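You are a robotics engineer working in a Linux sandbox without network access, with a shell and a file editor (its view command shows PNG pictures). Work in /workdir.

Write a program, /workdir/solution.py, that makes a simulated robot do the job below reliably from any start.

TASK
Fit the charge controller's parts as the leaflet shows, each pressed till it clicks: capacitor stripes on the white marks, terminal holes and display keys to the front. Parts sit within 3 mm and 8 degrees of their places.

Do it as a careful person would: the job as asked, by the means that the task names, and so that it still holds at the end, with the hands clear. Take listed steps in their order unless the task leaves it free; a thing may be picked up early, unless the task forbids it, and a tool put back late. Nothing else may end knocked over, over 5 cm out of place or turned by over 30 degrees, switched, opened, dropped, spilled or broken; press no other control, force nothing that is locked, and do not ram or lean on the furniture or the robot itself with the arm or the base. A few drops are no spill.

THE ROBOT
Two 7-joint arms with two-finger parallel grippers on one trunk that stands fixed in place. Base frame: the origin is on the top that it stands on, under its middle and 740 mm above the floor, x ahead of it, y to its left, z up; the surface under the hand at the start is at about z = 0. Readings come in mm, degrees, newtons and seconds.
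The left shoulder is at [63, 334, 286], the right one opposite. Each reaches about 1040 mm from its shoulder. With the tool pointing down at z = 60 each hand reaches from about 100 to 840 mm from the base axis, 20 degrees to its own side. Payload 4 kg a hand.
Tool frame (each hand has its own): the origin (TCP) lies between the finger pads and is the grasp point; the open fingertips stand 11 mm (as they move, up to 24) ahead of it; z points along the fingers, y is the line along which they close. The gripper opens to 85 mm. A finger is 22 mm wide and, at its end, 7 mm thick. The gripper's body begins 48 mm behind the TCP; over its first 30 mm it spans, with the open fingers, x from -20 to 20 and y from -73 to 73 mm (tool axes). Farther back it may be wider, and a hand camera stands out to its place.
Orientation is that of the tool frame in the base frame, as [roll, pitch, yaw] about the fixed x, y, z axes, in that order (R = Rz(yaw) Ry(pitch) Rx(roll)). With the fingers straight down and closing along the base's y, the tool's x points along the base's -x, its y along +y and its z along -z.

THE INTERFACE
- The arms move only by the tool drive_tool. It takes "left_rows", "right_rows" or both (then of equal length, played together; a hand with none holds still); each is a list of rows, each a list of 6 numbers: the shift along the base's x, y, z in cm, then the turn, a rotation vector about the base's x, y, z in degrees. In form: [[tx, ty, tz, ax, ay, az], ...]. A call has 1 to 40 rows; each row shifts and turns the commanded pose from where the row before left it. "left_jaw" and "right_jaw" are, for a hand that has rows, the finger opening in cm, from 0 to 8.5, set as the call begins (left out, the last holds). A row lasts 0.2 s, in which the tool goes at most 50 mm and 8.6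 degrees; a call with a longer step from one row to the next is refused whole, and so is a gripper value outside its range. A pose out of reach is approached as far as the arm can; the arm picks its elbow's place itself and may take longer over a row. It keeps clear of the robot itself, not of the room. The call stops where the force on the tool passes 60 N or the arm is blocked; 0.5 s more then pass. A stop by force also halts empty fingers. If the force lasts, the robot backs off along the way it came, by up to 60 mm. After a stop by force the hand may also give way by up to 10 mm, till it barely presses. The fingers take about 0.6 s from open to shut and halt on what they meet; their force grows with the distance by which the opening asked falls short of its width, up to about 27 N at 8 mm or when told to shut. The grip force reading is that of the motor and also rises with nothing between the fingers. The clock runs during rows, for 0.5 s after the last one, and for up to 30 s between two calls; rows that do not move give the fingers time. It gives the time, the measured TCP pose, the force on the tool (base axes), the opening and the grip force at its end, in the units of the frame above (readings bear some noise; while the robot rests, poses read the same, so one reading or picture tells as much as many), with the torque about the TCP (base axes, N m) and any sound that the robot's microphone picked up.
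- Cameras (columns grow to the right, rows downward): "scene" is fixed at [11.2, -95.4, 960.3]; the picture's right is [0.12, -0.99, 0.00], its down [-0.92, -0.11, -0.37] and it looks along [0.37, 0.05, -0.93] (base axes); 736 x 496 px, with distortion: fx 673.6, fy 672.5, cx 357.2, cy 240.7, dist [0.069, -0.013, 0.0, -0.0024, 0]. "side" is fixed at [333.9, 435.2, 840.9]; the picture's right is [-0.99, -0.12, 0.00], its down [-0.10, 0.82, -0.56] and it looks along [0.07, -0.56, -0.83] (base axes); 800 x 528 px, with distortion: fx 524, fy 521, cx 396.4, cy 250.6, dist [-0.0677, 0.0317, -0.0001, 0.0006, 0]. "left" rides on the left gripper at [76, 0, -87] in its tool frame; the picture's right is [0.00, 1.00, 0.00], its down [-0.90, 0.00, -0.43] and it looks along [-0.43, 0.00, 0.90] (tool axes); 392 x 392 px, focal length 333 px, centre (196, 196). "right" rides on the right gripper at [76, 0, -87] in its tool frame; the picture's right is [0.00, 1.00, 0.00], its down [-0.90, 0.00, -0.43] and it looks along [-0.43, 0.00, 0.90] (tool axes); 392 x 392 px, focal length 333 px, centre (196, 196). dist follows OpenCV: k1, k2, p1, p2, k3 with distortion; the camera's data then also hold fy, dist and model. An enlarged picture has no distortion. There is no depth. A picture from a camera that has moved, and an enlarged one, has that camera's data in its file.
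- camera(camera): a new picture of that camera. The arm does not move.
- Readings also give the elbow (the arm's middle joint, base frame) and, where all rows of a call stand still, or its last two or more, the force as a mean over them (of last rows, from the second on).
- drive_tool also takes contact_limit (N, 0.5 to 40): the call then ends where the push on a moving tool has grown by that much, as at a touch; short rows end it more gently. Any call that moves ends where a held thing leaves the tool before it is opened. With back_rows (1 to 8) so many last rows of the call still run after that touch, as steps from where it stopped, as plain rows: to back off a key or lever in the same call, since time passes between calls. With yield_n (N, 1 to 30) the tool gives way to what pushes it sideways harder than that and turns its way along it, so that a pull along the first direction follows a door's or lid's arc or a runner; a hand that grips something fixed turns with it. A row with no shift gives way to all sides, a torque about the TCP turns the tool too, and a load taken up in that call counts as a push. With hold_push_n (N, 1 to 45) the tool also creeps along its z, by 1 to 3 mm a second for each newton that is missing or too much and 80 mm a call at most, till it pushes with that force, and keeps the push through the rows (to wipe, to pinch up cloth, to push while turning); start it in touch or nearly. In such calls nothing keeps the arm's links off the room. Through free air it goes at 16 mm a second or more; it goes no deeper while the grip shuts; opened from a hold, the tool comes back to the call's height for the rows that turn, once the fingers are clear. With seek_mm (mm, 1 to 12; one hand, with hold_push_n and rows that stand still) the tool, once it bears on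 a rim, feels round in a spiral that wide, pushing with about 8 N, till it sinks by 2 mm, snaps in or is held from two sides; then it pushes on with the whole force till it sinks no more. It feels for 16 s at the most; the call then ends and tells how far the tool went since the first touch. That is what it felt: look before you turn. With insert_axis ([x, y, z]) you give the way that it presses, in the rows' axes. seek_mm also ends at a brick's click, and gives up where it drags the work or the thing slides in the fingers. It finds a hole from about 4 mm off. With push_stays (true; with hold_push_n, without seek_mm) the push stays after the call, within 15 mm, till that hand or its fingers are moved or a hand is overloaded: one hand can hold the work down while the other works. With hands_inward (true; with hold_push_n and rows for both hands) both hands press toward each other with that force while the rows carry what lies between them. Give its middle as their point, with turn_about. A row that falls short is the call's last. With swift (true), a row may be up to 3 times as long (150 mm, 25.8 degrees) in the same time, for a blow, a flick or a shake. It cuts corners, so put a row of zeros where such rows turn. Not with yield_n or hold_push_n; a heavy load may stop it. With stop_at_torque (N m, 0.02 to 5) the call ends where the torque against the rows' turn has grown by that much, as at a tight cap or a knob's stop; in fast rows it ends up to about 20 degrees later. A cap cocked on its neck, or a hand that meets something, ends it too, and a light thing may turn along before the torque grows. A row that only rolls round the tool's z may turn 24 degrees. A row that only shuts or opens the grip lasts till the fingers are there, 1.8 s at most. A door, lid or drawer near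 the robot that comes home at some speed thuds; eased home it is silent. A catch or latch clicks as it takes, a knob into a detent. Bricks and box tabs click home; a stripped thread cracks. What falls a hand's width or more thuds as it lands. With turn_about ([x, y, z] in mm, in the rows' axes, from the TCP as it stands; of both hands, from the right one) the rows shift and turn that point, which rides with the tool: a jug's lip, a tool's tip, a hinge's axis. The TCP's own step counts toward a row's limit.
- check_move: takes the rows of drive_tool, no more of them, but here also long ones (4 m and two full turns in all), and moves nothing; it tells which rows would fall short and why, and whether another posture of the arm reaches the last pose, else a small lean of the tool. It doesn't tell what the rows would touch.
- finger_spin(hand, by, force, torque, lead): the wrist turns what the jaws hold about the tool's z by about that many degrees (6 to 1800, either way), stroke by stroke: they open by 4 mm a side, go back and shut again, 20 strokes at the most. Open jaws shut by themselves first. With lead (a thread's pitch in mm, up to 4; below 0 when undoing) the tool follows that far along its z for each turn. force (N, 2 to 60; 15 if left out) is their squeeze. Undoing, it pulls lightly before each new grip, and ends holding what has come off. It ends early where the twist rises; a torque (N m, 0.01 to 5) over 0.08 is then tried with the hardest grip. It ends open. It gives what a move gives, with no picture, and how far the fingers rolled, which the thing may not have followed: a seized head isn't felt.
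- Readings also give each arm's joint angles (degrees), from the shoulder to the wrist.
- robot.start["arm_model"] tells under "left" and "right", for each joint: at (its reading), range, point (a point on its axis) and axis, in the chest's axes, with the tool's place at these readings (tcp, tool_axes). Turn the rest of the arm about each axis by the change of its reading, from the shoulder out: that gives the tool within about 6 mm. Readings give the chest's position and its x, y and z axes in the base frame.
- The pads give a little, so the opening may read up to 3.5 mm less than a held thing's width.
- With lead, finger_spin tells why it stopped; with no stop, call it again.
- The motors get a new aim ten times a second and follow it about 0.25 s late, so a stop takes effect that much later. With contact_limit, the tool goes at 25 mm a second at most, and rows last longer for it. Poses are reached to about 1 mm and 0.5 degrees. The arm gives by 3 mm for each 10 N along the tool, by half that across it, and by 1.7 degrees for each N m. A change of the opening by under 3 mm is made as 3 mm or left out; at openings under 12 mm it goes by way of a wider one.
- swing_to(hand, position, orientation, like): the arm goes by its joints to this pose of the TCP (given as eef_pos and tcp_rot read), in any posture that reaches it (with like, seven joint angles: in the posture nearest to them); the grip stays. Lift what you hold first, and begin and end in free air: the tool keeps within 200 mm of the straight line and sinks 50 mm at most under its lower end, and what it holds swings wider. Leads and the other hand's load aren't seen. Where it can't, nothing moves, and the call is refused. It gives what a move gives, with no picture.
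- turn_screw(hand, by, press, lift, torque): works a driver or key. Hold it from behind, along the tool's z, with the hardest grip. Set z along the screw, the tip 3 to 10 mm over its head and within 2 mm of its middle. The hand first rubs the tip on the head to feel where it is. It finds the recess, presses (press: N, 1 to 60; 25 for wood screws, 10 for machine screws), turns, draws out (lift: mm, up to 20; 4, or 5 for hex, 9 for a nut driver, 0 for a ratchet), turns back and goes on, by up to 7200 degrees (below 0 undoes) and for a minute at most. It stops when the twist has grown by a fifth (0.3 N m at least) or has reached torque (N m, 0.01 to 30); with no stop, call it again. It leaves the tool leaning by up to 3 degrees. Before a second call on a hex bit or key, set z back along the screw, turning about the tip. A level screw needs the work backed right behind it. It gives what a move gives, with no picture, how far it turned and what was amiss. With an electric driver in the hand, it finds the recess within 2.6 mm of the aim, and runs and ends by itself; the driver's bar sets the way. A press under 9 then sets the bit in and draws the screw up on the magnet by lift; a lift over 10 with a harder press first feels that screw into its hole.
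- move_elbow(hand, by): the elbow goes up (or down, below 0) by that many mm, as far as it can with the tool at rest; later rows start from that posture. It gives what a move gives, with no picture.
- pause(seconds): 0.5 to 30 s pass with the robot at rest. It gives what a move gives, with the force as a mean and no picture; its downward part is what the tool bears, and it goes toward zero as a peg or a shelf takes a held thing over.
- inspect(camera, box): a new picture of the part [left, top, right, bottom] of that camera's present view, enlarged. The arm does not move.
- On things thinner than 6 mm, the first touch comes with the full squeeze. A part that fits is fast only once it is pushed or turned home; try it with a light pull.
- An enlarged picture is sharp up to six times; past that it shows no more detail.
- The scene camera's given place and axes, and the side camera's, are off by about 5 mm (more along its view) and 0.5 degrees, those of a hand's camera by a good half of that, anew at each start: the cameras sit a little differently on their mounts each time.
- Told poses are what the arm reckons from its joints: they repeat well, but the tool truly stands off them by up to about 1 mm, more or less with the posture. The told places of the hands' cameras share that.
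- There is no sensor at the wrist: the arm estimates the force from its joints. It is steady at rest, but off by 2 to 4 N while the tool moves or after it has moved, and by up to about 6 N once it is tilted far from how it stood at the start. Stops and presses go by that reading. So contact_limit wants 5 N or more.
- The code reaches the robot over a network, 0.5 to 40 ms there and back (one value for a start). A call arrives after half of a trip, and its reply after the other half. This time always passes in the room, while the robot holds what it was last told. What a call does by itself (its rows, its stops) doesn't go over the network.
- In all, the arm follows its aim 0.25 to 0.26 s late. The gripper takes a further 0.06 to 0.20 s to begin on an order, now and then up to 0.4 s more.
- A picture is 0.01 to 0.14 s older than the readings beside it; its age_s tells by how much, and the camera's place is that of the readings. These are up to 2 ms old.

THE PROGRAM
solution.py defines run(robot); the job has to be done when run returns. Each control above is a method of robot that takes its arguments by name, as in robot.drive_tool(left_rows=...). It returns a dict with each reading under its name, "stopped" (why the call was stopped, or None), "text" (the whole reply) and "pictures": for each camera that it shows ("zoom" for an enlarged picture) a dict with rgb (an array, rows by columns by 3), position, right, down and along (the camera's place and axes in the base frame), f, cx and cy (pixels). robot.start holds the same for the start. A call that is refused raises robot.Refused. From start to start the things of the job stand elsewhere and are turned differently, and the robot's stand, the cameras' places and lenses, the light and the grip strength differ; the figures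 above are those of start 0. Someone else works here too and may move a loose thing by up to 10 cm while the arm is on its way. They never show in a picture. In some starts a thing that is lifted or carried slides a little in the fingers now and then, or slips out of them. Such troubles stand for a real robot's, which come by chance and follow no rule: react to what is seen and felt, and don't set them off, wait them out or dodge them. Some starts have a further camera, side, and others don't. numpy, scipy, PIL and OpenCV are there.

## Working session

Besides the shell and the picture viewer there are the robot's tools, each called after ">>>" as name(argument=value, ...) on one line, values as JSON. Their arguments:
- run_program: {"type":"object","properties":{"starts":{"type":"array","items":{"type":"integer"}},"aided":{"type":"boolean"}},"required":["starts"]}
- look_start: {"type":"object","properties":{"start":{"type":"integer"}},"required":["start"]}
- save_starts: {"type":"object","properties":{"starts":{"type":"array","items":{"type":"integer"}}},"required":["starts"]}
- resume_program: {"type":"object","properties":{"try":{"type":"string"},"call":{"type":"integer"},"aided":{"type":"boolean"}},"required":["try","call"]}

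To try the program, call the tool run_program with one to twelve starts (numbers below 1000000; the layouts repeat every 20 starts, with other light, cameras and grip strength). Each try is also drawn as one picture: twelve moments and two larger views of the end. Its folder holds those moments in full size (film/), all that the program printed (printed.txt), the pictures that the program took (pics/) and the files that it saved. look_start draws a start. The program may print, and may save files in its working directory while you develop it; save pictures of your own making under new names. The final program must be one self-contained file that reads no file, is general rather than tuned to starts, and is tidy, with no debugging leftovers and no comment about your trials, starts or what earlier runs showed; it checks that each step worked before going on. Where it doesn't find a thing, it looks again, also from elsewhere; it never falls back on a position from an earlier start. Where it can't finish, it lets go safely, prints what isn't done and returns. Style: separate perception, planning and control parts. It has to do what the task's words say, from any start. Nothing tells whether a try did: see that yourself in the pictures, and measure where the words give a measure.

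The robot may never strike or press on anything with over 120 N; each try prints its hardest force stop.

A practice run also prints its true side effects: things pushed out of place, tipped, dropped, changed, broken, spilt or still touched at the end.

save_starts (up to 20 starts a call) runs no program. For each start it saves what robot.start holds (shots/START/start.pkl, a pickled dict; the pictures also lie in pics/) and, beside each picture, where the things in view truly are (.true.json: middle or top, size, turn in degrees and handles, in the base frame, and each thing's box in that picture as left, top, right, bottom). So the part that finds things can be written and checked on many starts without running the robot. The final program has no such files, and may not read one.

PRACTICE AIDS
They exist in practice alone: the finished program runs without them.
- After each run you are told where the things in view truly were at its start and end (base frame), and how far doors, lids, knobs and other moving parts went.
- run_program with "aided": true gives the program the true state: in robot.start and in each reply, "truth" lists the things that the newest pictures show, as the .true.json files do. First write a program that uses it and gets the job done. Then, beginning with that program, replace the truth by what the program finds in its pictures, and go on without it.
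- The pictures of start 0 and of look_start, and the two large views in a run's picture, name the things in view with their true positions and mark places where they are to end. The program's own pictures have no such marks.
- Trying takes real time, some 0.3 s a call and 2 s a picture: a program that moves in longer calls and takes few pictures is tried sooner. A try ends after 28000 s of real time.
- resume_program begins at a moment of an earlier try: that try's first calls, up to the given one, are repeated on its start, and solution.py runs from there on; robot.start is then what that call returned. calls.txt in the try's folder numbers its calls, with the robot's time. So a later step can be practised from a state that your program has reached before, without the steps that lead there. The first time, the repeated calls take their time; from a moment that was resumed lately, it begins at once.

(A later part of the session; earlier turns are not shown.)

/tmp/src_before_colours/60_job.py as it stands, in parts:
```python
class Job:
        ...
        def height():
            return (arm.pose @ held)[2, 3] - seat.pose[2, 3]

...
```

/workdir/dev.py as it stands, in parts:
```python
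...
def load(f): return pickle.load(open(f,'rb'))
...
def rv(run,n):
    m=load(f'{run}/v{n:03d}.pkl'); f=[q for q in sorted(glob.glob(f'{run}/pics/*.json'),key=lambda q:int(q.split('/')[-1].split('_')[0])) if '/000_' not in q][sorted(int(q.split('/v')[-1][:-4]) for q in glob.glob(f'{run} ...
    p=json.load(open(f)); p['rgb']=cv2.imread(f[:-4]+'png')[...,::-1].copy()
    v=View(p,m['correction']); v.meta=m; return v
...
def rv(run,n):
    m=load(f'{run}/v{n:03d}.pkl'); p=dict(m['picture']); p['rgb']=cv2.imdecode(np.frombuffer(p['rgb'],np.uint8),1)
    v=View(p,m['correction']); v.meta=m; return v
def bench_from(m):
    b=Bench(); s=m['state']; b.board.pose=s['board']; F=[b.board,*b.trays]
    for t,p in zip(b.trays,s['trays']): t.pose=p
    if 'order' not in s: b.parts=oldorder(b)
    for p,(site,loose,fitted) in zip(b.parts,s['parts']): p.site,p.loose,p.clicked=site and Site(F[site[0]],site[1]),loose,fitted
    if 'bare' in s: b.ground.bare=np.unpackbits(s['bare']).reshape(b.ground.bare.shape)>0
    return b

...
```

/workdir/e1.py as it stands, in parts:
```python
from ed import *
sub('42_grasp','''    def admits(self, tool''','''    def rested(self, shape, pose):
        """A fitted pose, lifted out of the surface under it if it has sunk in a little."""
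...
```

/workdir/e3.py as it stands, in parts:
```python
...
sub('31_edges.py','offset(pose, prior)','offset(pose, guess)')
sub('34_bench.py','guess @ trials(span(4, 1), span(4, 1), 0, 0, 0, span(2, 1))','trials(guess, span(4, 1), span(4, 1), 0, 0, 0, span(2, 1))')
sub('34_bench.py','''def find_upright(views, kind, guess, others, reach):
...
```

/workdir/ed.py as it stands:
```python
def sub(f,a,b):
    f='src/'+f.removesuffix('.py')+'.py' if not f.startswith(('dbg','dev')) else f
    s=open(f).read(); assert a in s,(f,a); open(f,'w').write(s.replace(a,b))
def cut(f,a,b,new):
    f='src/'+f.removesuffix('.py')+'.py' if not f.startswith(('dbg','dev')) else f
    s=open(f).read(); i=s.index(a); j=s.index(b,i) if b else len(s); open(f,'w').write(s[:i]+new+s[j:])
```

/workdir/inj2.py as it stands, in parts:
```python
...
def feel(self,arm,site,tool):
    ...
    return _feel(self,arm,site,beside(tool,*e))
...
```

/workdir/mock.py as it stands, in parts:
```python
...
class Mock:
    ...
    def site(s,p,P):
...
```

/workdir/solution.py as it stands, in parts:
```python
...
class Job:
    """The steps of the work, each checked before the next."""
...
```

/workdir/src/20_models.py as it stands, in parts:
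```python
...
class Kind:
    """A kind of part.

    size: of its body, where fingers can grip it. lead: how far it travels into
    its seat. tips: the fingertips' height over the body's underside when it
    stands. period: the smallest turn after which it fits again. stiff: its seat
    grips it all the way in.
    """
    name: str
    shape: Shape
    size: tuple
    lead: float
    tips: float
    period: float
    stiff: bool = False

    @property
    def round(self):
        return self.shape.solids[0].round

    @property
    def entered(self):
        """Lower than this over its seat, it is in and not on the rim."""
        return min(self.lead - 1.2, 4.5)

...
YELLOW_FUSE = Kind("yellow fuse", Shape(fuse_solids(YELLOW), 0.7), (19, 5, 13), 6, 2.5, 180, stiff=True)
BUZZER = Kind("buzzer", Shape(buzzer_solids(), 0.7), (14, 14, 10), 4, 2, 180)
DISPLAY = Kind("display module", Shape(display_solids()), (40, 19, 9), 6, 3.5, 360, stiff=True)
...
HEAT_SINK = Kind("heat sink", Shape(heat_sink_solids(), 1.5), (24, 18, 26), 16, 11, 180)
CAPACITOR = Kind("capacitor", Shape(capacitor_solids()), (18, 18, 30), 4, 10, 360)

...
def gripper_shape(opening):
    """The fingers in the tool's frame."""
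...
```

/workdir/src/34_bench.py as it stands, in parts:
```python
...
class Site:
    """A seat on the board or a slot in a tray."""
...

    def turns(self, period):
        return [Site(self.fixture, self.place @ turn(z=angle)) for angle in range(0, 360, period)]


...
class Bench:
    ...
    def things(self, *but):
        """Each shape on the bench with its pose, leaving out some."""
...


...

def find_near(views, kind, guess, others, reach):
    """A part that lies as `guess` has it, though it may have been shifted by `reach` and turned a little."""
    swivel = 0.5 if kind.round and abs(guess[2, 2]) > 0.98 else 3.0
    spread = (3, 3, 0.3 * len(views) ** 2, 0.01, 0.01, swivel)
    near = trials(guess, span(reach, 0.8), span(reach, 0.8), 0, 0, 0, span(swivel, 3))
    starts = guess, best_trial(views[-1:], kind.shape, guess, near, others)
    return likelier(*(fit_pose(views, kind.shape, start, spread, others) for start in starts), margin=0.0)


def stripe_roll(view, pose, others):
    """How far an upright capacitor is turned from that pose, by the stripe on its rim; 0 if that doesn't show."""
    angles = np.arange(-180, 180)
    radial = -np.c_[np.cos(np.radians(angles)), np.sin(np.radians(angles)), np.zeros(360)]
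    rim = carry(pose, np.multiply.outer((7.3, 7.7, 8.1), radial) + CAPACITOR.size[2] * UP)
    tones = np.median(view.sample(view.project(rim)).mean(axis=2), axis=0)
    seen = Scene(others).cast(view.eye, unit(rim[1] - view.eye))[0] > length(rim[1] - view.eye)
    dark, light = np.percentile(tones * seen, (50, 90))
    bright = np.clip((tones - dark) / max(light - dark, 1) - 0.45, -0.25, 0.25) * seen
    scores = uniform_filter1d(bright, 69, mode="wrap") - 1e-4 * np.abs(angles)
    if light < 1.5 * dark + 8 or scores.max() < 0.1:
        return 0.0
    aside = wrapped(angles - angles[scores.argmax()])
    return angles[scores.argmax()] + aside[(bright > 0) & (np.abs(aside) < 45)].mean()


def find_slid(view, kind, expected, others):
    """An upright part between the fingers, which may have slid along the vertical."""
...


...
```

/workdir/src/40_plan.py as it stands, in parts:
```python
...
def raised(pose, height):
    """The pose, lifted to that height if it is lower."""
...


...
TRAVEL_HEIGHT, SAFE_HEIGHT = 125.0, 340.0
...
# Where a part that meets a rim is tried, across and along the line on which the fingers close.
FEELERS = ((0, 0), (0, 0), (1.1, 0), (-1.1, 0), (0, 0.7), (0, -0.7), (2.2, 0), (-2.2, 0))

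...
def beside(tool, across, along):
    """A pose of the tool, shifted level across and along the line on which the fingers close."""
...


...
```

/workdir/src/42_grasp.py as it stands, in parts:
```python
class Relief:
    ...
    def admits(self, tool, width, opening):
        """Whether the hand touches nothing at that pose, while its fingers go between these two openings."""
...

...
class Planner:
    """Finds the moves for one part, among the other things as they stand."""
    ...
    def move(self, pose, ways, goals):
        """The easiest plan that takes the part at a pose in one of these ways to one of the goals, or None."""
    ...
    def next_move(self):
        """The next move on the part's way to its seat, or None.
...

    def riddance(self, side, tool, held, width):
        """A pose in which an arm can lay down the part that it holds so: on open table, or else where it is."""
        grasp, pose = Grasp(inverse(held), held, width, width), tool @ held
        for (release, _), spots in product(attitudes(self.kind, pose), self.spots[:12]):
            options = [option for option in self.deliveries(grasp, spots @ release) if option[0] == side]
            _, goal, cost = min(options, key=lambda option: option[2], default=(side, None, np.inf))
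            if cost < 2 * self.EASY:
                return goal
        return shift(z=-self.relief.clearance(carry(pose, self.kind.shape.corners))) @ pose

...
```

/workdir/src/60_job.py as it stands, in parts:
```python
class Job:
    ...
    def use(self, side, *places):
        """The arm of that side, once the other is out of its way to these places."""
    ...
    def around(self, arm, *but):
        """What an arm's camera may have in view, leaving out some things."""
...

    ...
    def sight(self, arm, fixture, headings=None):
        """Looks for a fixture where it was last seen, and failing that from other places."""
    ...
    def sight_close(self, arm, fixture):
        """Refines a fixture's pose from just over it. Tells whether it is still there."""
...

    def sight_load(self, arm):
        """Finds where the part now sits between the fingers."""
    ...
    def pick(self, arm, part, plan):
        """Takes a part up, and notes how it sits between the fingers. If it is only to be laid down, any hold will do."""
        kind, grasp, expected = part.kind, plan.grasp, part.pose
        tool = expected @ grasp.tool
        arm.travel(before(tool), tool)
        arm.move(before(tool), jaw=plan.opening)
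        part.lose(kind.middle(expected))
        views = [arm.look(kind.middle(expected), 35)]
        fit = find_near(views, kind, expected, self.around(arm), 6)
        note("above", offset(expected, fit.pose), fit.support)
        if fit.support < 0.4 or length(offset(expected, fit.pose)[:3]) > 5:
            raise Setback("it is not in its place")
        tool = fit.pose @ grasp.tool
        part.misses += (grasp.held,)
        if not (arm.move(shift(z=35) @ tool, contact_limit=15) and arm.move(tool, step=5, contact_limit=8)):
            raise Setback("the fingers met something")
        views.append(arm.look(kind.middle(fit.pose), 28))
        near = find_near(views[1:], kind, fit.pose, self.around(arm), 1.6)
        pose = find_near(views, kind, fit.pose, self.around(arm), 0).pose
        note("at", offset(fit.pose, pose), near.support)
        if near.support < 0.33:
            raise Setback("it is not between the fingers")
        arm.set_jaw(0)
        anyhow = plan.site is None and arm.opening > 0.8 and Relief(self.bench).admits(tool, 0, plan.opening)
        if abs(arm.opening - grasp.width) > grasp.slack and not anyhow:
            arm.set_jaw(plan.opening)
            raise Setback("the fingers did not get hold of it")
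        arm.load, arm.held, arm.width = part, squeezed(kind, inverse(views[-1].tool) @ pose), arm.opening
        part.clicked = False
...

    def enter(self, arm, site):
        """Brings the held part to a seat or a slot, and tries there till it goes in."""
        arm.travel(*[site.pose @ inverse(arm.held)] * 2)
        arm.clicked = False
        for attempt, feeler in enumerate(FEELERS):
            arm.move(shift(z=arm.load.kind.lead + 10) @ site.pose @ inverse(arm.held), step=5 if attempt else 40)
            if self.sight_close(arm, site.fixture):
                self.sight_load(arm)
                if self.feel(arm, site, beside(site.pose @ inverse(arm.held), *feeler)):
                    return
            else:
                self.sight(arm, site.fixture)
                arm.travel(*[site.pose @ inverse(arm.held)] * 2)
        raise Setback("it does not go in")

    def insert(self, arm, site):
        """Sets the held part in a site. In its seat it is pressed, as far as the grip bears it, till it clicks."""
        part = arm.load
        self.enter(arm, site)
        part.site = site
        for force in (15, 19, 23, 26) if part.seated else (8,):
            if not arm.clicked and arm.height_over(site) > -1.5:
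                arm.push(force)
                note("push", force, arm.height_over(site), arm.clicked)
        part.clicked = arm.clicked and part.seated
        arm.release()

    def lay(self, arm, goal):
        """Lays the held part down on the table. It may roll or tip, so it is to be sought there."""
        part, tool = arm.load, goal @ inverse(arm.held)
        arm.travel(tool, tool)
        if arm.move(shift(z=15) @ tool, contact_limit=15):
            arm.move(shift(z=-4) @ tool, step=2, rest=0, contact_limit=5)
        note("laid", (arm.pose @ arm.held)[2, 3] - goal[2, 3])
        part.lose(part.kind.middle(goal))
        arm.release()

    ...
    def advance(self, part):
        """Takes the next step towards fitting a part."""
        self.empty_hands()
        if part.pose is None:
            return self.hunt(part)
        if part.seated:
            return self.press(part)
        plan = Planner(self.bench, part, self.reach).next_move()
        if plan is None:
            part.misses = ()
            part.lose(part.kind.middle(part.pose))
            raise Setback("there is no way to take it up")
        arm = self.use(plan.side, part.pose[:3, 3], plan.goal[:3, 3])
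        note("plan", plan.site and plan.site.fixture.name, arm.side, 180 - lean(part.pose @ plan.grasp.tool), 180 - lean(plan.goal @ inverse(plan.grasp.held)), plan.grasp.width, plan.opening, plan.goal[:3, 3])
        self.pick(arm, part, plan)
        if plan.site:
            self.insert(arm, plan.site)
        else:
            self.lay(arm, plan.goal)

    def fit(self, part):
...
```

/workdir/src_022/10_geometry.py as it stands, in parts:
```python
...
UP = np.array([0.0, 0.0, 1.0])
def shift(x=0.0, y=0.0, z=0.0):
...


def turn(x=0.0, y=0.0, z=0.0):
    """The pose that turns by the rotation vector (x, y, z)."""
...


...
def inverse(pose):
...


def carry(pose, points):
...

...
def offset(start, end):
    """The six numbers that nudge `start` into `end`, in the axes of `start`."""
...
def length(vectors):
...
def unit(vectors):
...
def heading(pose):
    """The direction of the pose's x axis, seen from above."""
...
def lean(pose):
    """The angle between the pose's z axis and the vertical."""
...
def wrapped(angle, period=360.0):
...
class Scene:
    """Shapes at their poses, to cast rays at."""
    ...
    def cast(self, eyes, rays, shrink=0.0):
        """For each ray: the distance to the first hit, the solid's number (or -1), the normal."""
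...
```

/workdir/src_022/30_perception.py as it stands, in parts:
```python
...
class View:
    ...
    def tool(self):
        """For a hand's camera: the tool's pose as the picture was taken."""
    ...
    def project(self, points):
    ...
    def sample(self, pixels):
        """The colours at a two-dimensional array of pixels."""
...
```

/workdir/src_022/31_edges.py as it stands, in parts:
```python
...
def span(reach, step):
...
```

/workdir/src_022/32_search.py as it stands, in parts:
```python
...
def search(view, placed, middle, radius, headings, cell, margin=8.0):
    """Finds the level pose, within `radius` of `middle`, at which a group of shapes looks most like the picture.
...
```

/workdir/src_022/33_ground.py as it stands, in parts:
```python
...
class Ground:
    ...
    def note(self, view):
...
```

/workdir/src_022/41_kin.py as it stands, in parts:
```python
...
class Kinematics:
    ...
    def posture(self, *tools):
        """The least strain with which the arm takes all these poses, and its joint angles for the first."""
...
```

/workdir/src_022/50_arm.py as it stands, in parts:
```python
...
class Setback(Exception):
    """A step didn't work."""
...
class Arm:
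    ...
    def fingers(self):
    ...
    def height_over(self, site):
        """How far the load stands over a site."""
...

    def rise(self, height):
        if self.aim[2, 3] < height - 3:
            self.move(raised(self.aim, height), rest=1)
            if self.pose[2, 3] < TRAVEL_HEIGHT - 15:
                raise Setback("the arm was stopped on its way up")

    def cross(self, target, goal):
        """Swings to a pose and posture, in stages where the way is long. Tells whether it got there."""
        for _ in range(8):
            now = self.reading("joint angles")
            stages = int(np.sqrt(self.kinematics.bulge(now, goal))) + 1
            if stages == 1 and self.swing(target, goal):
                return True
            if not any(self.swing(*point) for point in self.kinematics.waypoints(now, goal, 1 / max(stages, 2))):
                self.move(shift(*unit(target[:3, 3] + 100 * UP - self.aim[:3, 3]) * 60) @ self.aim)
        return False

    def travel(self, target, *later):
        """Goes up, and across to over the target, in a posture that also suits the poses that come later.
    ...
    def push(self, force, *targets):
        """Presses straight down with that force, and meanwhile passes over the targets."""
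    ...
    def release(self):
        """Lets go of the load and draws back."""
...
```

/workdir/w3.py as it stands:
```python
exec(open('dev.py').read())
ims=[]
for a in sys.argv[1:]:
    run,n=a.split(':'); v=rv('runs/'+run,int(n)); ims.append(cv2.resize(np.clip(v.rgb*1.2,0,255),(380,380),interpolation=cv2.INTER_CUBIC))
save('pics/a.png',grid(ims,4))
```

```bash
cd /workdir; export OMP_NUM_THREADS=1 OPENBLAS_NUM_THREADS=1; python3 w3.py 024_start103:799 024_start103:980 024_start110:749 023_start93:896 022_start79:210 023_start102:205 024_start82:199 024_start102:838
```

```text
(no output)
```

View /workdir/pics/a.png

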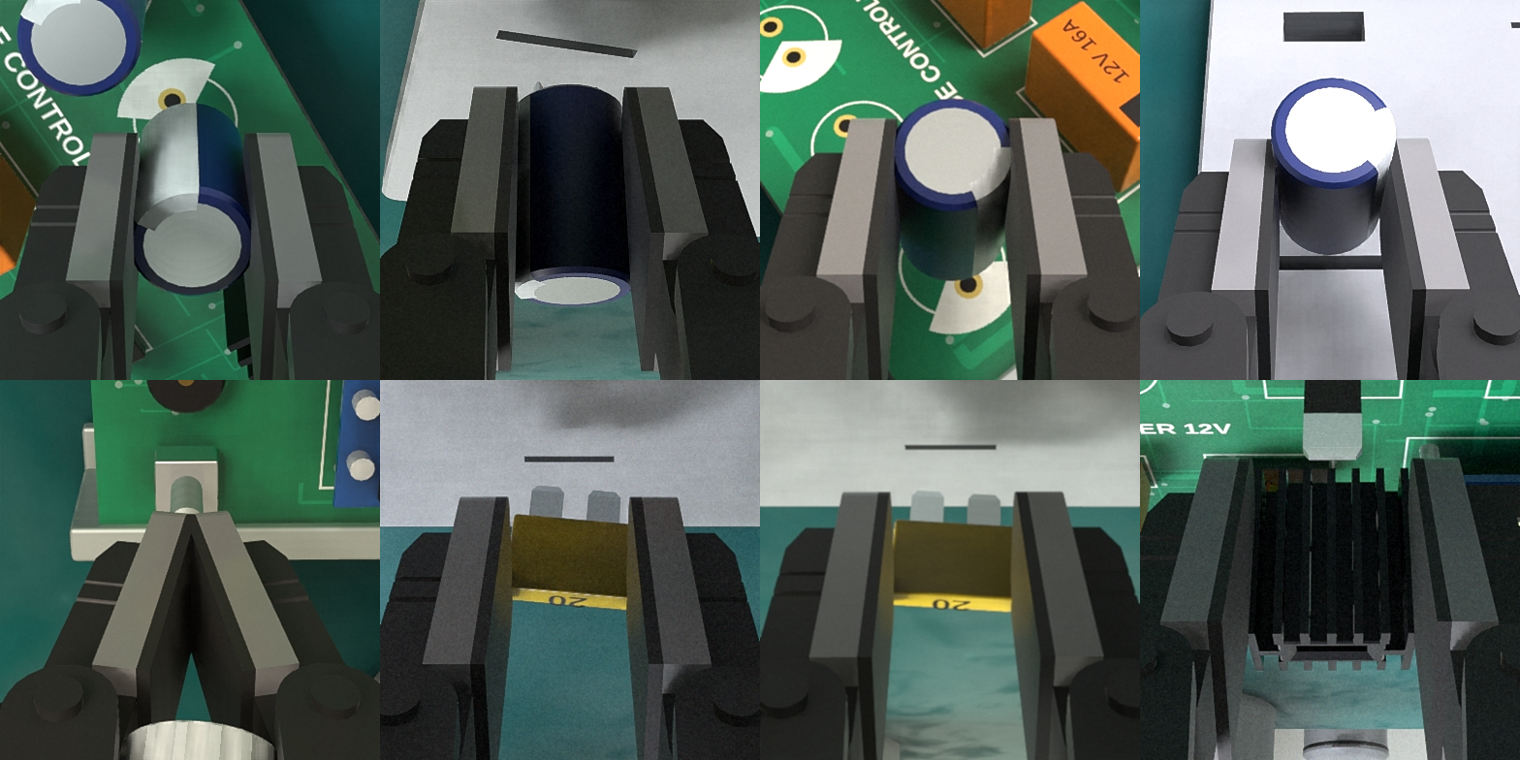

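```bash
cd /workdir; export OMP_NUM_THREADS=1 OPENBLAS_NUM_THREADS=1; cat > r6.py <<'E'
from dev import *
import re
from multiprocessing import Pool
def one(run):
    L=open(run+'/log.txt').read().split('\n'); out=[]; k=0
    for i,l in enumerate(L):
        if l.startswith('====='): name=l[6:]
        if l.startswith('plan'): k=0
        if l.startswith('CUR') and name=='capacitor' and k<2:
            k+=1
            n=int(re.search(r'#(\d+)',L[i+1]).group(1)); v=rv(run,n); t=v.meta['truth']; P=v.tool@v.meta['held']
            if isinstance(t,dict): t=sum([x for x in t.values() if isinstance(x,list)],[])
            e=[e for e in t or [] if name in e['name'] and length(np.array(e['centre'])-carry(P,(0,0,13)))<8 and e['tilt']<6]
            if not e: continue
            b=bench_from(v.meta); oth=b.things()+[(gripper_shape(v.meta['opening']),v.tool)]
            pose=find_slid(v,CAPACITOR,P,oth).pose
            angles=np.arange(-180,180); radial=-np.c_[np.cos(np.radians(angles)),np.sin(np.radians(angles)),np.zeros(360)]
            rim=carry(pose,np.multiply.outer((7.3,7.7,8.1),radial)+30*UP)
            seen=Scene(oth).cast(v.eye,unit(rim[1]-v.eye))[0]>length(rim[1]-v.eye)
            out.append(dict(run=run,n=n,true=wrapped(e[0]['yaw']-heading(pose)),rgb=v.sample(v.project(rim)),seen=seen,old=stripe_roll(v,pose,oth),pitch=180-lean(v.tool),top=v.sample(v.project(carry(pose,radial[::30]*4+30*UP)))))
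    return out
with Pool(2) as p: R=sum(p.map(one,sorted(glob.glob('runs/019_*')+glob.glob('runs/02*'))),[])
pickle.dump(R,open('stripes.pkl','wb')); print(len(R))
E
time python3 r6.py; cat > r7.py <<'E'
from dev import *
R=load('stripes.pkl'); angles=np.arange(-180,180)
def est(r,eps,thr):
    c=np.median(r['rgb'],axis=0); seen=r['seen']
    tones=(c[:,0]+eps*.45)/(c[:,2]+eps)
    dark,light=np.percentile(tones*seen,(50,90))
    bright=np.clip((tones-dark)/max(light-dark,.01)-thr,-.25,.25)*seen
    scores=uniform_filter1d(bright,69,mode='wrap')-1e-4*np.abs(angles)
    if light<dark+.15 or scores.max()<.1: return np.nan
    aside=wrapped(angles-angles[scores.argmax()])
    return angles[scores.argmax()]+aside[(bright>0)&(np.abs(aside)<45)].mean()
def rep(name,E):
    e=np.array([wrapped(x-r['true']) for x,r in zip(E,R)]); ok=np.isfinite(e)
    print(name,'nan',(~ok).sum(),'mean %.2f sd %.2f'%(e[ok].mean(),e[ok].std()),'>3:',(np.abs(e[ok])>3).sum(),[(r['run'][5:],r['n'],round(x),round(r['pitch'])) for x,r in zip(e,R) if abs(x)>5][:10])
rep('old',[r['old'] for r in R])
for eps in (2,10,25):
  for thr in (.35,.5): rep(f'{eps} {thr}',[est(r,eps,thr) for r in R])
E
python3 r7.py
```

```text
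multiprocessing.pool.RemoteTraceback: 
"""
Traceback (most recent call last):
  File "/workdir/r6.py", line 20, in one
    out.append(dict(run=run,n=n,true=wrapped(e[0]['yaw']-heading(pose)),rgb=v.sample(v.project(rim)),seen=seen,old=stripe_roll(v,pose,oth),pitch=180-lean(v.tool),top=v.sample(v.project(carry(pose,radial[::30]*4+30*UP)))))
                                                                                                                                                                      ~~~~~~~~^^^^^^^^^^^^^^^^^^^^^^^^^^^^^^^^^^^^^^^^^^^^^
  File "<string>", line 545, in sample
cv2.error: OpenCV(4.12.0) /io/opencv/modules/imgproc/src/imgwarp.cpp:1821: error: (-215:Assertion failed) ((map1.type() == CV_32FC2 || map1.type() == CV_16SC2) && map2.empty()) || (map1.type() == CV_32FC1 && map2.type() == CV_32FC1) in function 'remap'

"""

The above exception was the direct cause of the following exception:

Traceback (most recent call last):
  File "/workdir/r6.py", line 22, in <module>
    with Pool(2) as p: R=sum(p.map(one,sorted(glob.glob('runs/019_*')+glob.glob('runs/02*'))),[])
                             ~~~~~^^^^^^^^^^^^^^^^^^^^^^^^^^^^^^^^^^^^^^^^^^^^^^^^^^^^^^^^^^^
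cv2.error: OpenCV(4.12.0) /io/opencv/modules/imgproc/src/imgwarp.cpp:1821: error: (-215:Assertion failed) ((map1.type() == CV_32FC2 || map1.type() == CV_16SC2) && map2.empty()) || (map1.type() == CV_32FC1 && map2.type() == CV_32FC1) in function 'remap'


real	0m0.625s
user	0m0.736s
sys	0m0.077s
Traceback (most recent call last):
  File "/workdir/r7.py", line 2, in <module>
    R=load('stripes.pkl'); angles=np.arange(-180,180)
  File "/workdir/dev.py", line 4, in load
    def load(f): return pickle.load(open(f,'rb'))
                                    ~~~~^^^^^^^^
FileNotFoundError: [Errno 2] No such file or directory: 'stripes.pkl'
```

```bash
cd /workdir; export OMP_NUM_THREADS=1 OPENBLAS_NUM_THREADS=1; sed -i 's/,top=v.sample(v.project(carry(pose,radial\[::30\]\*4+30\*UP))))/)/' r6.py; time python3 r6.py && python3 r7.py
```

```text
163
old nan 0 mean -0.52 sd 3.97 >3: 19 [('022_start84', 797, -18, 25), ('022_start86', 627, 7, 30), ('023_start90', 620, -5, 0), ('024_start103', 799, -12, 5), ('024_start103', 806, -10, 5), ('024_start103', 980, 16, 30), ('024_start103', 987, 14, 29), ('024_start103', 1114, 5, 29), ('024_start103', 1121, 5, 29), ('024_start105', 1019, -6, 30)]
2 0.35 nan 13 mean 2.29 sd 2.53 >3: 66 [('019_start58', 344, 8, 0), ('019_start58', 371, 5, 0), ('019_start59', 406, 5, 0), ('019_start59', 425, 5, 0), ('019_start64', 334, 5, 0), ('019_start65', 334, 6, 0), ('019_start67', 334, 5, 0), ('020_start77', 821, 5, 0), ('022_start80', 331, 6, 0), ('022_start80', 351, 6, 0)]
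2 0.5 nan 13 mean 1.44 sd 2.21 >3: 34 [('019_start58', 344, 7, 0), ('019_start65', 334, 6, 0), ('019_start67', 334, 5, 0), ('022_start80', 331, 6, 0), ('022_start80', 351, 6, 0), ('022_start85', 720, 7, 0), ('022_start88', 1519, 7, 32), ('022_start89', 526, 6, 0), ('024_start103', 987, 7, 29), ('024_start103', 1114, 5, 29)]
10 0.35 nan 9 mean 2.14 sd 2.56 >3: 68 [('019_start58', 344, 7, 0), ('019_start58', 350, 5, 0), ('019_start58', 371, 5, 0), ('019_start59', 406, 5, 0), ('019_start59', 425, 5, 0), ('019_start65', 334, 6, 0), ('019_start67', 334, 5, 0), ('020_start77', 821, 5, 0), ('022_start80', 331, 6, 0), ('022_start80', 351, 6, 0)]
10 0.5 nan 9 mean 1.15 sd 2.08 >3: 32 [('019_start58', 344, 8, 0), ('022_start80', 331, 6, 0), ('022_start80', 351, 6, 0), ('022_start85', 720, 5, 0), ('022_start88', 1519, 7, 32), ('022_start89', 526, 5, 0), ('024_start103', 987, 7, 29), ('024_start103', 1114, 5, 29), ('024_start103', 1121, 5, 29), ('024_start82', 1553, 7, 0)]
25 0.35 nan 9 mean 2.00 sd 2.55 >3: 64 [('019_start58', 344, 7, 0), ('019_start58', 350, 6, 0), ('019_start58', 371, 5, 0), ('019_start59', 406, 5, 0), ('019_start59', 425, 5, 0), ('019_start65', 334, 6, 0), ('019_start67', 334, 6, 0), ('020_start77', 821, 5, 0), ('022_start80', 331, 6, 0), ('022_start80', 351, 6, 0)]
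25 0.5 nan 9 mean 0.74 sd 1.80 >3: 17 [('019_start58', 344, 8, 0), ('022_start80', 351, 6, 0), ('022_start88', 1519, 8, 32), ('024_start103', 980, 7, 30), ('024_start103', 987, 7, 29)]
real	0m4.396s
user	0m7.499s
sys	0m0.312s
```

```bash
cd /workdir; export OMP_NUM_THREADS=1 OPENBLAS_NUM_THREADS=1; cat > r7.py <<'E'
from dev import *
R=load('stripes.pkl'); angles=np.arange(-180,180)
def est(r,f,thr,gate):
    c=np.median(r['rgb'],axis=0); seen=r['seen']
    tones=f(c)
    dark,light=np.percentile(tones*seen,(50,90))
    bright=np.clip((tones-dark)/max(light-dark,.01)-thr,-.25,.25)*seen
    scores=uniform_filter1d(bright,69,mode='wrap')-1e-4*np.abs(angles)
    if light<gate*dark or scores.max()<.1: return np.nan
    aside=wrapped(angles-angles[scores.argmax()])
    return angles[scores.argmax()]+aside[(bright>0)&(np.abs(aside)<45)].mean()
def rep(name,E):
    e=np.array([wrapped(x-r['true']) for x,r in zip(E,R)]); ok=np.isfinite(e)
    print(name,'nan',(~ok).sum(),'mean %.2f sd %.2f'%(e[ok].mean(),e[ok].std()),'>3:',(np.abs(e[ok])>3).sum(),np.sort(np.abs(e[ok]))[-8:].round(), 'missed',[round(r['true']) for x,r in zip(e,R) if np.isnan(x)])
rep('old',[r['old'] for r in R])
for thr in (.4,.5):
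  for eps in (40,80,150): rep(f'ratio {eps} {thr}',[est(r,lambda c:(c[:,0]+.3*eps)/(c[:,2]+eps),thr,1.2) for r in R])
  for eps in (20,50,100): rep(f'ratio0 {eps} {thr}',[est(r,lambda c:(c[:,0])/(c[:,2]+eps),thr,1.3) for r in R])
  rep(f'red {thr}',[est(r,lambda c:np.sqrt(c[:,0]),thr,1.2) for r in R])
E
python3 r7.py
```

```text
old nan 0 mean -0.52 sd 3.97 >3: 19 [11. 12. 14. 15. 16. 18. 21. 21.] missed []
ratio 40 0.4 nan 5 mean 1.07 sd 2.14 >3: 33 [6. 6. 6. 6. 7. 7. 7. 7.] missed [1, -7, -2, -1, 6]
ratio 80 0.4 nan 3 mean 0.52 sd 1.97 >3: 19 [ 5.  5.  5.  6.  7.  8.  8. 10.] missed [-7, -1, 6]
ratio 150 0.4 nan 3 mean 0.37 sd 2.07 >3: 17 [ 5.  5.  6.  6.  7.  8. 10. 12.] missed [-7, -1, 6]
ratio0 20 0.4 nan 15 mean 1.56 sd 2.29 >3: 42 [6. 7. 7. 7. 7. 7. 7. 7.] missed [1, 2, 18, 18, -7, -2, -1, -4, -2, 0, 6, 7, 0, 0, -21]
ratio0 50 0.4 nan 11 mean 0.74 sd 2.01 >3: 21 [ 5.  5.  6.  6.  7.  8.  8. 10.] missed [1, 2, 18, 18, -7, -2, -1, -2, 6, 0, 0]
ratio0 100 0.4 nan 3 mean 0.37 sd 2.15 >3: 17 [ 5.  5.  6.  6.  8.  9. 11. 13.] missed [-7, -1, 6]
red 0.4 nan 3 mean 0.19 sd 2.36 >3: 13 [ 4.  5.  5.  7.  8. 12. 14. 15.] missed [-7, -1, 6]
ratio 40 0.5 nan 5 mean 0.47 sd 1.76 >3: 14 [5. 5. 5. 5. 7. 8. 8. 8.] missed [1, -7, -2, -1, 6]
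ratio 80 0.5 nan 3 mean 0.33 sd 1.89 >3: 13 [ 4.  5.  5.  6.  6.  6. 10. 12.] missed [-7, -1, 6]
ratio 150 0.5 nan 3 mean 0.25 sd 2.11 >3: 11 [ 4.  5.  5.  5.  6. 10. 12. 15.] missed [-7, -1, 6]
ratio0 20 0.5 nan 15 mean 0.61 sd 1.66 >3: 12 [5. 5. 5. 6. 7. 7. 8. 8.] missed [1, 2, 18, 18, -7, -2, -1, -4, -2, 0, 6, 7, 0, 0, -21]
ratio0 50 0.5 nan 11 mean 0.44 sd 1.89 >3: 12 [ 4.  5.  5.  6.  6.  7. 10. 12.] missed [1, 2, 18, 18, -7, -2, -1, -2, 6, 0, 0]
ratio0 100 0.5 nan 3 mean 0.21 sd 2.17 >3: 11 [ 4.  5.  5.  5.  7. 10. 13. 15.] missed [-7, -1, 6]
red 0.5 nan 3 mean 0.02 sd 2.54 >3: 11 [ 4.  5.  5.  8.  9. 14. 15. 16.] missed [-7, -1, 6]
```

```bash
cd /workdir; rm -rf src_024; cp -r src src_024; cat > e4.py <<'E'
from ed import *
# roll that may go unseen
sub('20_models','''stands. period: the smallest turn after which it fits again. stiff: its seat
    grips it all the way in.''','''stands. period: the smallest turn after which it fits again. stiff: its seat
    grips it all the way in. roll: how far it may turn unseen between the fingers.''')
sub('20_models','''    stiff: bool = False
''','''    stiff: bool = False
    roll: float = 0.0
''')
sub('20_models','(14, 14, 10), 4, 2, 180)','(14, 14, 10), 4, 2, 180, roll=90)')
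sub('20_models','(18, 18, 30), 4, 10, 360)','(18, 18, 30), 4, 10, 360, roll=20)')
sub('40_plan','FEELERS = ((0, 0), (0, 0), (1.1, 0)','FEELERS = ((0, 0), (1.1, 0)')
sub('34_bench','''def find_near(views, kind, guess, others, reach):
    """A part that lies as `guess` has it, though it may have been shifted by `reach` and turned a little."""''','''def find_near(views, kind, guess, others, reach, rise=0.3):
    """A part that lies as `guess` has it, but for a shift by `reach`, a little turn, and `rise` in its height."""''')
sub('34_bench','0.3 * len(views) ** 2','rise')
cut('34_bench','    tones = np.median(view.sample','    aside = wrapped','''    red, _, blue = np.median(view.sample(view.project(rim)), axis=0).T
    pallor = (red + 12) / (blue + 40)
    seen = Scene(others).cast(view.eye, unit(rim[1] - view.eye))[0] > length(rim[1] - view.eye)
    navy, white = np.percentile(pallor * seen, (50, 90))
    bright = np.clip((pallor - navy) / max(white - navy, 0.01) - 0.5, -0.25, 0.25) * seen
    scores = uniform_filter1d(bright, 69, mode="wrap") - 1e-4 * np.abs(angles)
    if white < 1.2 * navy or scores.max() < 0.1:
        return 0.0
''')
sub('34_bench','''    def turns(self, period):
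        return [Site(self.fixture, self.place @ turn(z=angle)) for angle in range(0, 360, period)]''','''    def turns(self, period):
        return [Site(self.fixture, self.place @ turn(z=angle)) for angle in range(0, 360, period)]''')
sub('42_grasp','''    def riddance(self,''','''    def feelers(self, site, held, width):
        """How to try the part, held like that, at a site: turned as far as there is room, and then shifted."""
        rolls = [roll for roll in sorted(span(self.kind.roll, 10), key=abs)
                 if abs(roll) < 11 or self.relief.admits(site.pose @ turn(z=roll) @ inverse(held), width, width + 5)]
        return [(roll, (0, 0)) for roll in rolls] + [(0, step) for step in FEELERS]

    def sites(self, plan):
        """A plan's site; and in case the buzzer has rolled, its slot, where there is room to turn it till it goes in."""
        slots = self.part.slot.turns(180) if self.kind is BUZZER and plan.site.fixture is self.bench.board else []
        strains = [self.arms[plan.side].posture(slot.pose @ inverse(plan.grasp.held))[0] for slot in slots]
        return [plan.site, slots[np.argmin(strains)]] if slots else [plan.site]

    def riddance(self,''')
cut('50_arm','    def rise(self','    def cross(','''    def rise(self, height):
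        """Goes straight up. Where the robot itself is in the way, it edges outward and tries again."""
        for _ in range(4):
            if self.aim[2, 3] < height - 3:
                self.move(raised(self.aim, height), rest=1)
            if self.pose[2, 3] > TRAVEL_HEIGHT - 15:
                return
            self.move(shift(x=25) @ self.aim, step=5, contact_limit=10)
        raise Setback("the arm was stopped on its way up")

''')
sub('60_job','kind, grasp, expected = part.kind, plan.grasp, part.pose\n','kind, grasp, expected, rise = part.kind, plan.grasp, part.pose, 0.2 if part.site else 0.6\n')
sub('60_job','if fit.support < 0.4 or length(offset(expected','if fit.support < 0.3 or length(offset(expected')
sub('60_job','self.around(arm), 0).pose','self.around(arm), 0, rise).pose')
sub('60_job','near.support < 0.33:','near.support < 0.35 * fit.support:')
cut('60_job','    def enter(self','    def lay(self','''    def enter(self, arm, site):
        """Brings the held part to a seat or a slot, and tries there in several ways. Tells whether it has gone in."""
        self.use(arm.side, site.pose[:3, 3]).travel(*[site.pose @ inverse(arm.held)] * 2)
        arm.clicked = False
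        feelers = Planner(self.bench, arm.load, self.reach).feelers(site, arm.held, arm.width)
        for attempt, (roll, step) in enumerate(feelers):
            over = shift(z=arm.load.kind.lead + 10) @ site.pose @ turn(z=roll) @ inverse(arm.held)
            if attempt:
                arm.move(raised(arm.aim, over[2, 3]), step=5, rest=0)
            arm.move(over)
            if self.sight_close(arm, site.fixture):
                self.sight_load(arm)
                note("feeler", roll, step)
                if self.feel(arm, site, beside(site.pose @ turn(z=roll) @ inverse(arm.held), *step)):
                    return True
            else:
                self.sight(arm, site.fixture)
                arm.travel(*[site.pose @ inverse(arm.held)] * 2)
        return False

    def insert(self, arm, sites):
        """Sets the held part in the first site that takes it. In its seat it is pressed till it clicks."""
        part = arm.load
        part.site = next((site for site in sites if self.enter(arm, site)), None)
        if part.site is None:
            raise Setback("it does not go in")
        for force in (15, 19, 23, 26) if part.seated else (8,):
            if not arm.clicked and arm.height_over(part.site) > -1.5:
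                arm.push(force)
                note("push", force, arm.height_over(part.site), arm.clicked)
        part.clicked = arm.clicked and part.seated
        arm.release()

''')
sub('60_job','        plan = Planner(self.bench, part, self.reach).next_move()\n','        planner = Planner(self.bench, part, self.reach)\n        plan = planner.next_move()\n')
sub('60_job','self.insert(arm, plan.site)','self.insert(arm, planner.sites(plan))')
E
python3 e4.py; cat inj2.py; cat mock.py | head -60
```

```text
_feel=Job.feel; R2=np.random.default_rng(1); ERR={}
def feel(self,arm,site,tool):
    e=ERR.setdefault(arm.load,R2.uniform(-1,1,2)*(1.0,0.6))*(RATE==0); note('ERR',e)
    return _feel(self,arm,site,beside(tool,*e))
Job.feel=feel
_run2=run
def run(robot):
    global RATE
    RATE=0 if int(abs(robot.start['left_eef_pos'][0])*10)%3==0 else 0.25
    print('rate',RATE); _run2(robot)
import os,sys
exec(open('/workdir/t9.py').read())
def painted_board():
    out=[]
    for s in BOARD.solids:
        if not s.stroke: out.append(s); continue
        x,y,z=s.pose[:3,3]; a,b=s.half[:2]
        if s.round and a>3: out+=[spot(x,y,.0,2*a+.7,WHITE),spot(x,y,.03,2*a-.7,LACQUER)]
        elif not s.round: out+=[patch(x+i*a,y,0,.7,2*b,WHITE) for i in(1,-1)]+[patch(x,y+i*b,0,2*a,.7,WHITE) for i in(1,-1)]
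    return Shape(out)
PB=painted_board()
def _put(s,pose): s.site,s.loose=None,pose
Part.put=_put
class Mock:
    class Refused(Exception): pass
    def __init__(s,i,drop=None,done=0):
        s.start=load(f'/workdir/shots/{i}/start.pkl'); s.b,s.K=bench_of(i) if os.chdir('/workdir') is None else 0
        s.T={k:View(s.start['pictures'][k]).tool for k in REST}; s.bias={k:s.T[k][:3,3]-s.start[k+'_eef_pos'] for k in REST}
        s.q={k:np.array(s.start[k+'_joint angles']) for k in REST}; s.op={k:85. for k in REST}; s.hold={}; s.t=0; s.drop=drop or {}; s.heard=None
    def reply(s,stopped=None):
        for k,(p,h) in s.hold.items(): p.put(s.T[k]@h)
        r=dict(stopped=stopped,clock=s.t,text='',pictures={},heard=s.heard); s.heard=None; s.t+=1
        for k in REST: r.update({k+'_eef_pos':np.round(s.T[k][:3,3]-s.bias[k],1).tolist(),k+'_tcp_rot':np.round(Rotation.from_matrix(s.T[k][:3,:3]).as_euler('xyz',degrees=True),2).tolist(),k+'_opening':s.op[k],k+'_joint angles':s.q[k].tolist(),k+'_force':[0,0,0],k+'_gripper_force':0,k+'_elbow':[0,0,0]})
        return r
    def swing_to(s,hand,position,orientation,like):
        s.T[hand]=shift(*position+s.bias[hand]); s.T[hand][:3,:3]=Rotation.from_euler('xyz',orientation,degrees=True).as_matrix(); s.q[hand]=np.array(like)
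        if hand in s.hold and s.hold[hand][0].kind.name in s.drop:
            p,_=s.hold.pop(hand); p.put(s.drop.pop(p.kind.name)); s.op[hand]=0.; return s.reply('left')
        return s.reply()
    def site(s,p,P):
        for st in [Site(s.b.board,shift(*pl)) for k,pl in LEAFLET if k is p.kind]+[p.slot]:
            o=min((offset(t,P) for t in [x.pose for x in st.turns(180)]),key=lambda o:length(o[3:])); t=P@inverse(nudge(o))
            if length(o[:2])<1.2 and length(o[3:5])<5 and (abs(o[5])<10 or p.kind is KNOB) and o[2]<p.kind.lead: return Site(st.fixture,inverse(st.fixture.pose)@t),o[2]
        return None,0
    def drive_tool(s,**o):
        k='left' if 'left_rows' in o else 'right'; jaw=o.get(k+'_jaw')
        if jaw is not None:
            jaw*=10
            if k in s.hold and jaw>s.op[k]:
                p,h=s.hold.pop(k); P=s.T[k]@h; st,_=s.site(p,P)
                if st: p.site=st
                else:
                    Q=attitudes(p.kind,P)[0]; Q[:3,3]=P[:3,3]; Q[2,3]-=carry(Q,p.kind.shape.corners)[:,2].min(); p.put(Q); print('  mock: laid at',Q[:3,3],lean(Q),'from z',carry(P,p.kind.shape.corners)[:,2].min())
            if k not in s.hold:
                for p in s.b.parts:
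                    c=carry(inverse(s.T[k])@p.pose,np.concatenate(p.kind.shape.hulls[:1] if p.kind is not DISPLAY else p.kind.shape.hulls[1:2]) if p.kind not in(CHOKE,HEAT_SINK) else p.kind.shape.corners[(18 if p.kind is CHOKE else 0):])
                    if c[:,0].min()<11 and c[:,0].max()>-11 and c[:,2].min()<24 and np.abs(c[:,1]).max()<s.op[k]/2+1 and jaw<np.ptp(c[:,1]) and not p.clicked:
                        s.hold[k]=p,squeezed(p.kind,inverse(s.T[k])@p.pose); jaw=min(p.kind.size,key=lambda w:abs(w-np.ptp(c[:,1]))); break
                s.op[k]=float(jaw)
        for r in o[k+'_rows']:
            T=turn(*r[3:])@s.T[k]; T[:3,3]=s.T[k][:3,3]+np.array(r[:3])*10; s.T[k]=T
            if k in s.hold and o.get('contact_limit') and r[2]<0:
                p,h=s.hold[k]; st,z=s.site(p,T@h)
                if st and z<1: s.T[k]=shift(z=1-z)@T; return s.reply('touch')
                c=carry(T@h,p.kind.shape.corners); gap=Relief(s.b,p).clearance(c)
                if not st and gap<0 and (gap<-3 or c[:,2].min()<5): return s.reply('touch')
        if k in s.hold and o.get('hold_push_n',0)>17:
            p,h=s.hold[k]; st,z=s.site(p,s.T[k]@h)
            if st and st.fixture is s.b.board and z>.5: s.T[k]=shift(z=-z)@s.T[k]; s.heard='snap'; p.clicked=True
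        elif o.get('hold_push_n',0)>17:
```

```bash
cd /workdir; export OMP_NUM_THREADS=1 OPENBLAS_NUM_THREADS=1; cat src/*.py dbg.py > solution.py; timeout 500 python3 mock.py 5 2>&1 | tail -5; cat > inj3.py <<'E'

_pick3=Job.pick; R3=[None]; ROLLED=set()
def pick(self,arm,part,plan):
    if R3[0] is None: R3[0]=np.random.default_rng(int(abs(self.bench.trays[1].pose[0,3])*1000))
    r=0
    if part.site and part not in ROLLED and part.kind in(BUZZER,CAPACITOR):
        ROLLED.add(part); r=R3[0].choice([-1,1])*(R3[0].uniform(8,50) if part.kind is BUZZER else R3[0].uniform(0,28))
        note('ROLL',r); plan.grasp=replace(plan.grasp,tool=turn(z=r)@plan.grasp.tool)
    _pick3(self,arm,part,plan)
    arm.held=arm.held@turn(z=r)
Job.pick=pick
RATE=0.2
E
cat src/*.py dbg.py inj.py inj3.py > solution.py; python3 -c "
import ast;ast.parse(open('solution.py').read())"
```

```text
All parts are fitted.
clicked 16 rim 0 calls 389 refused 0
[]
```

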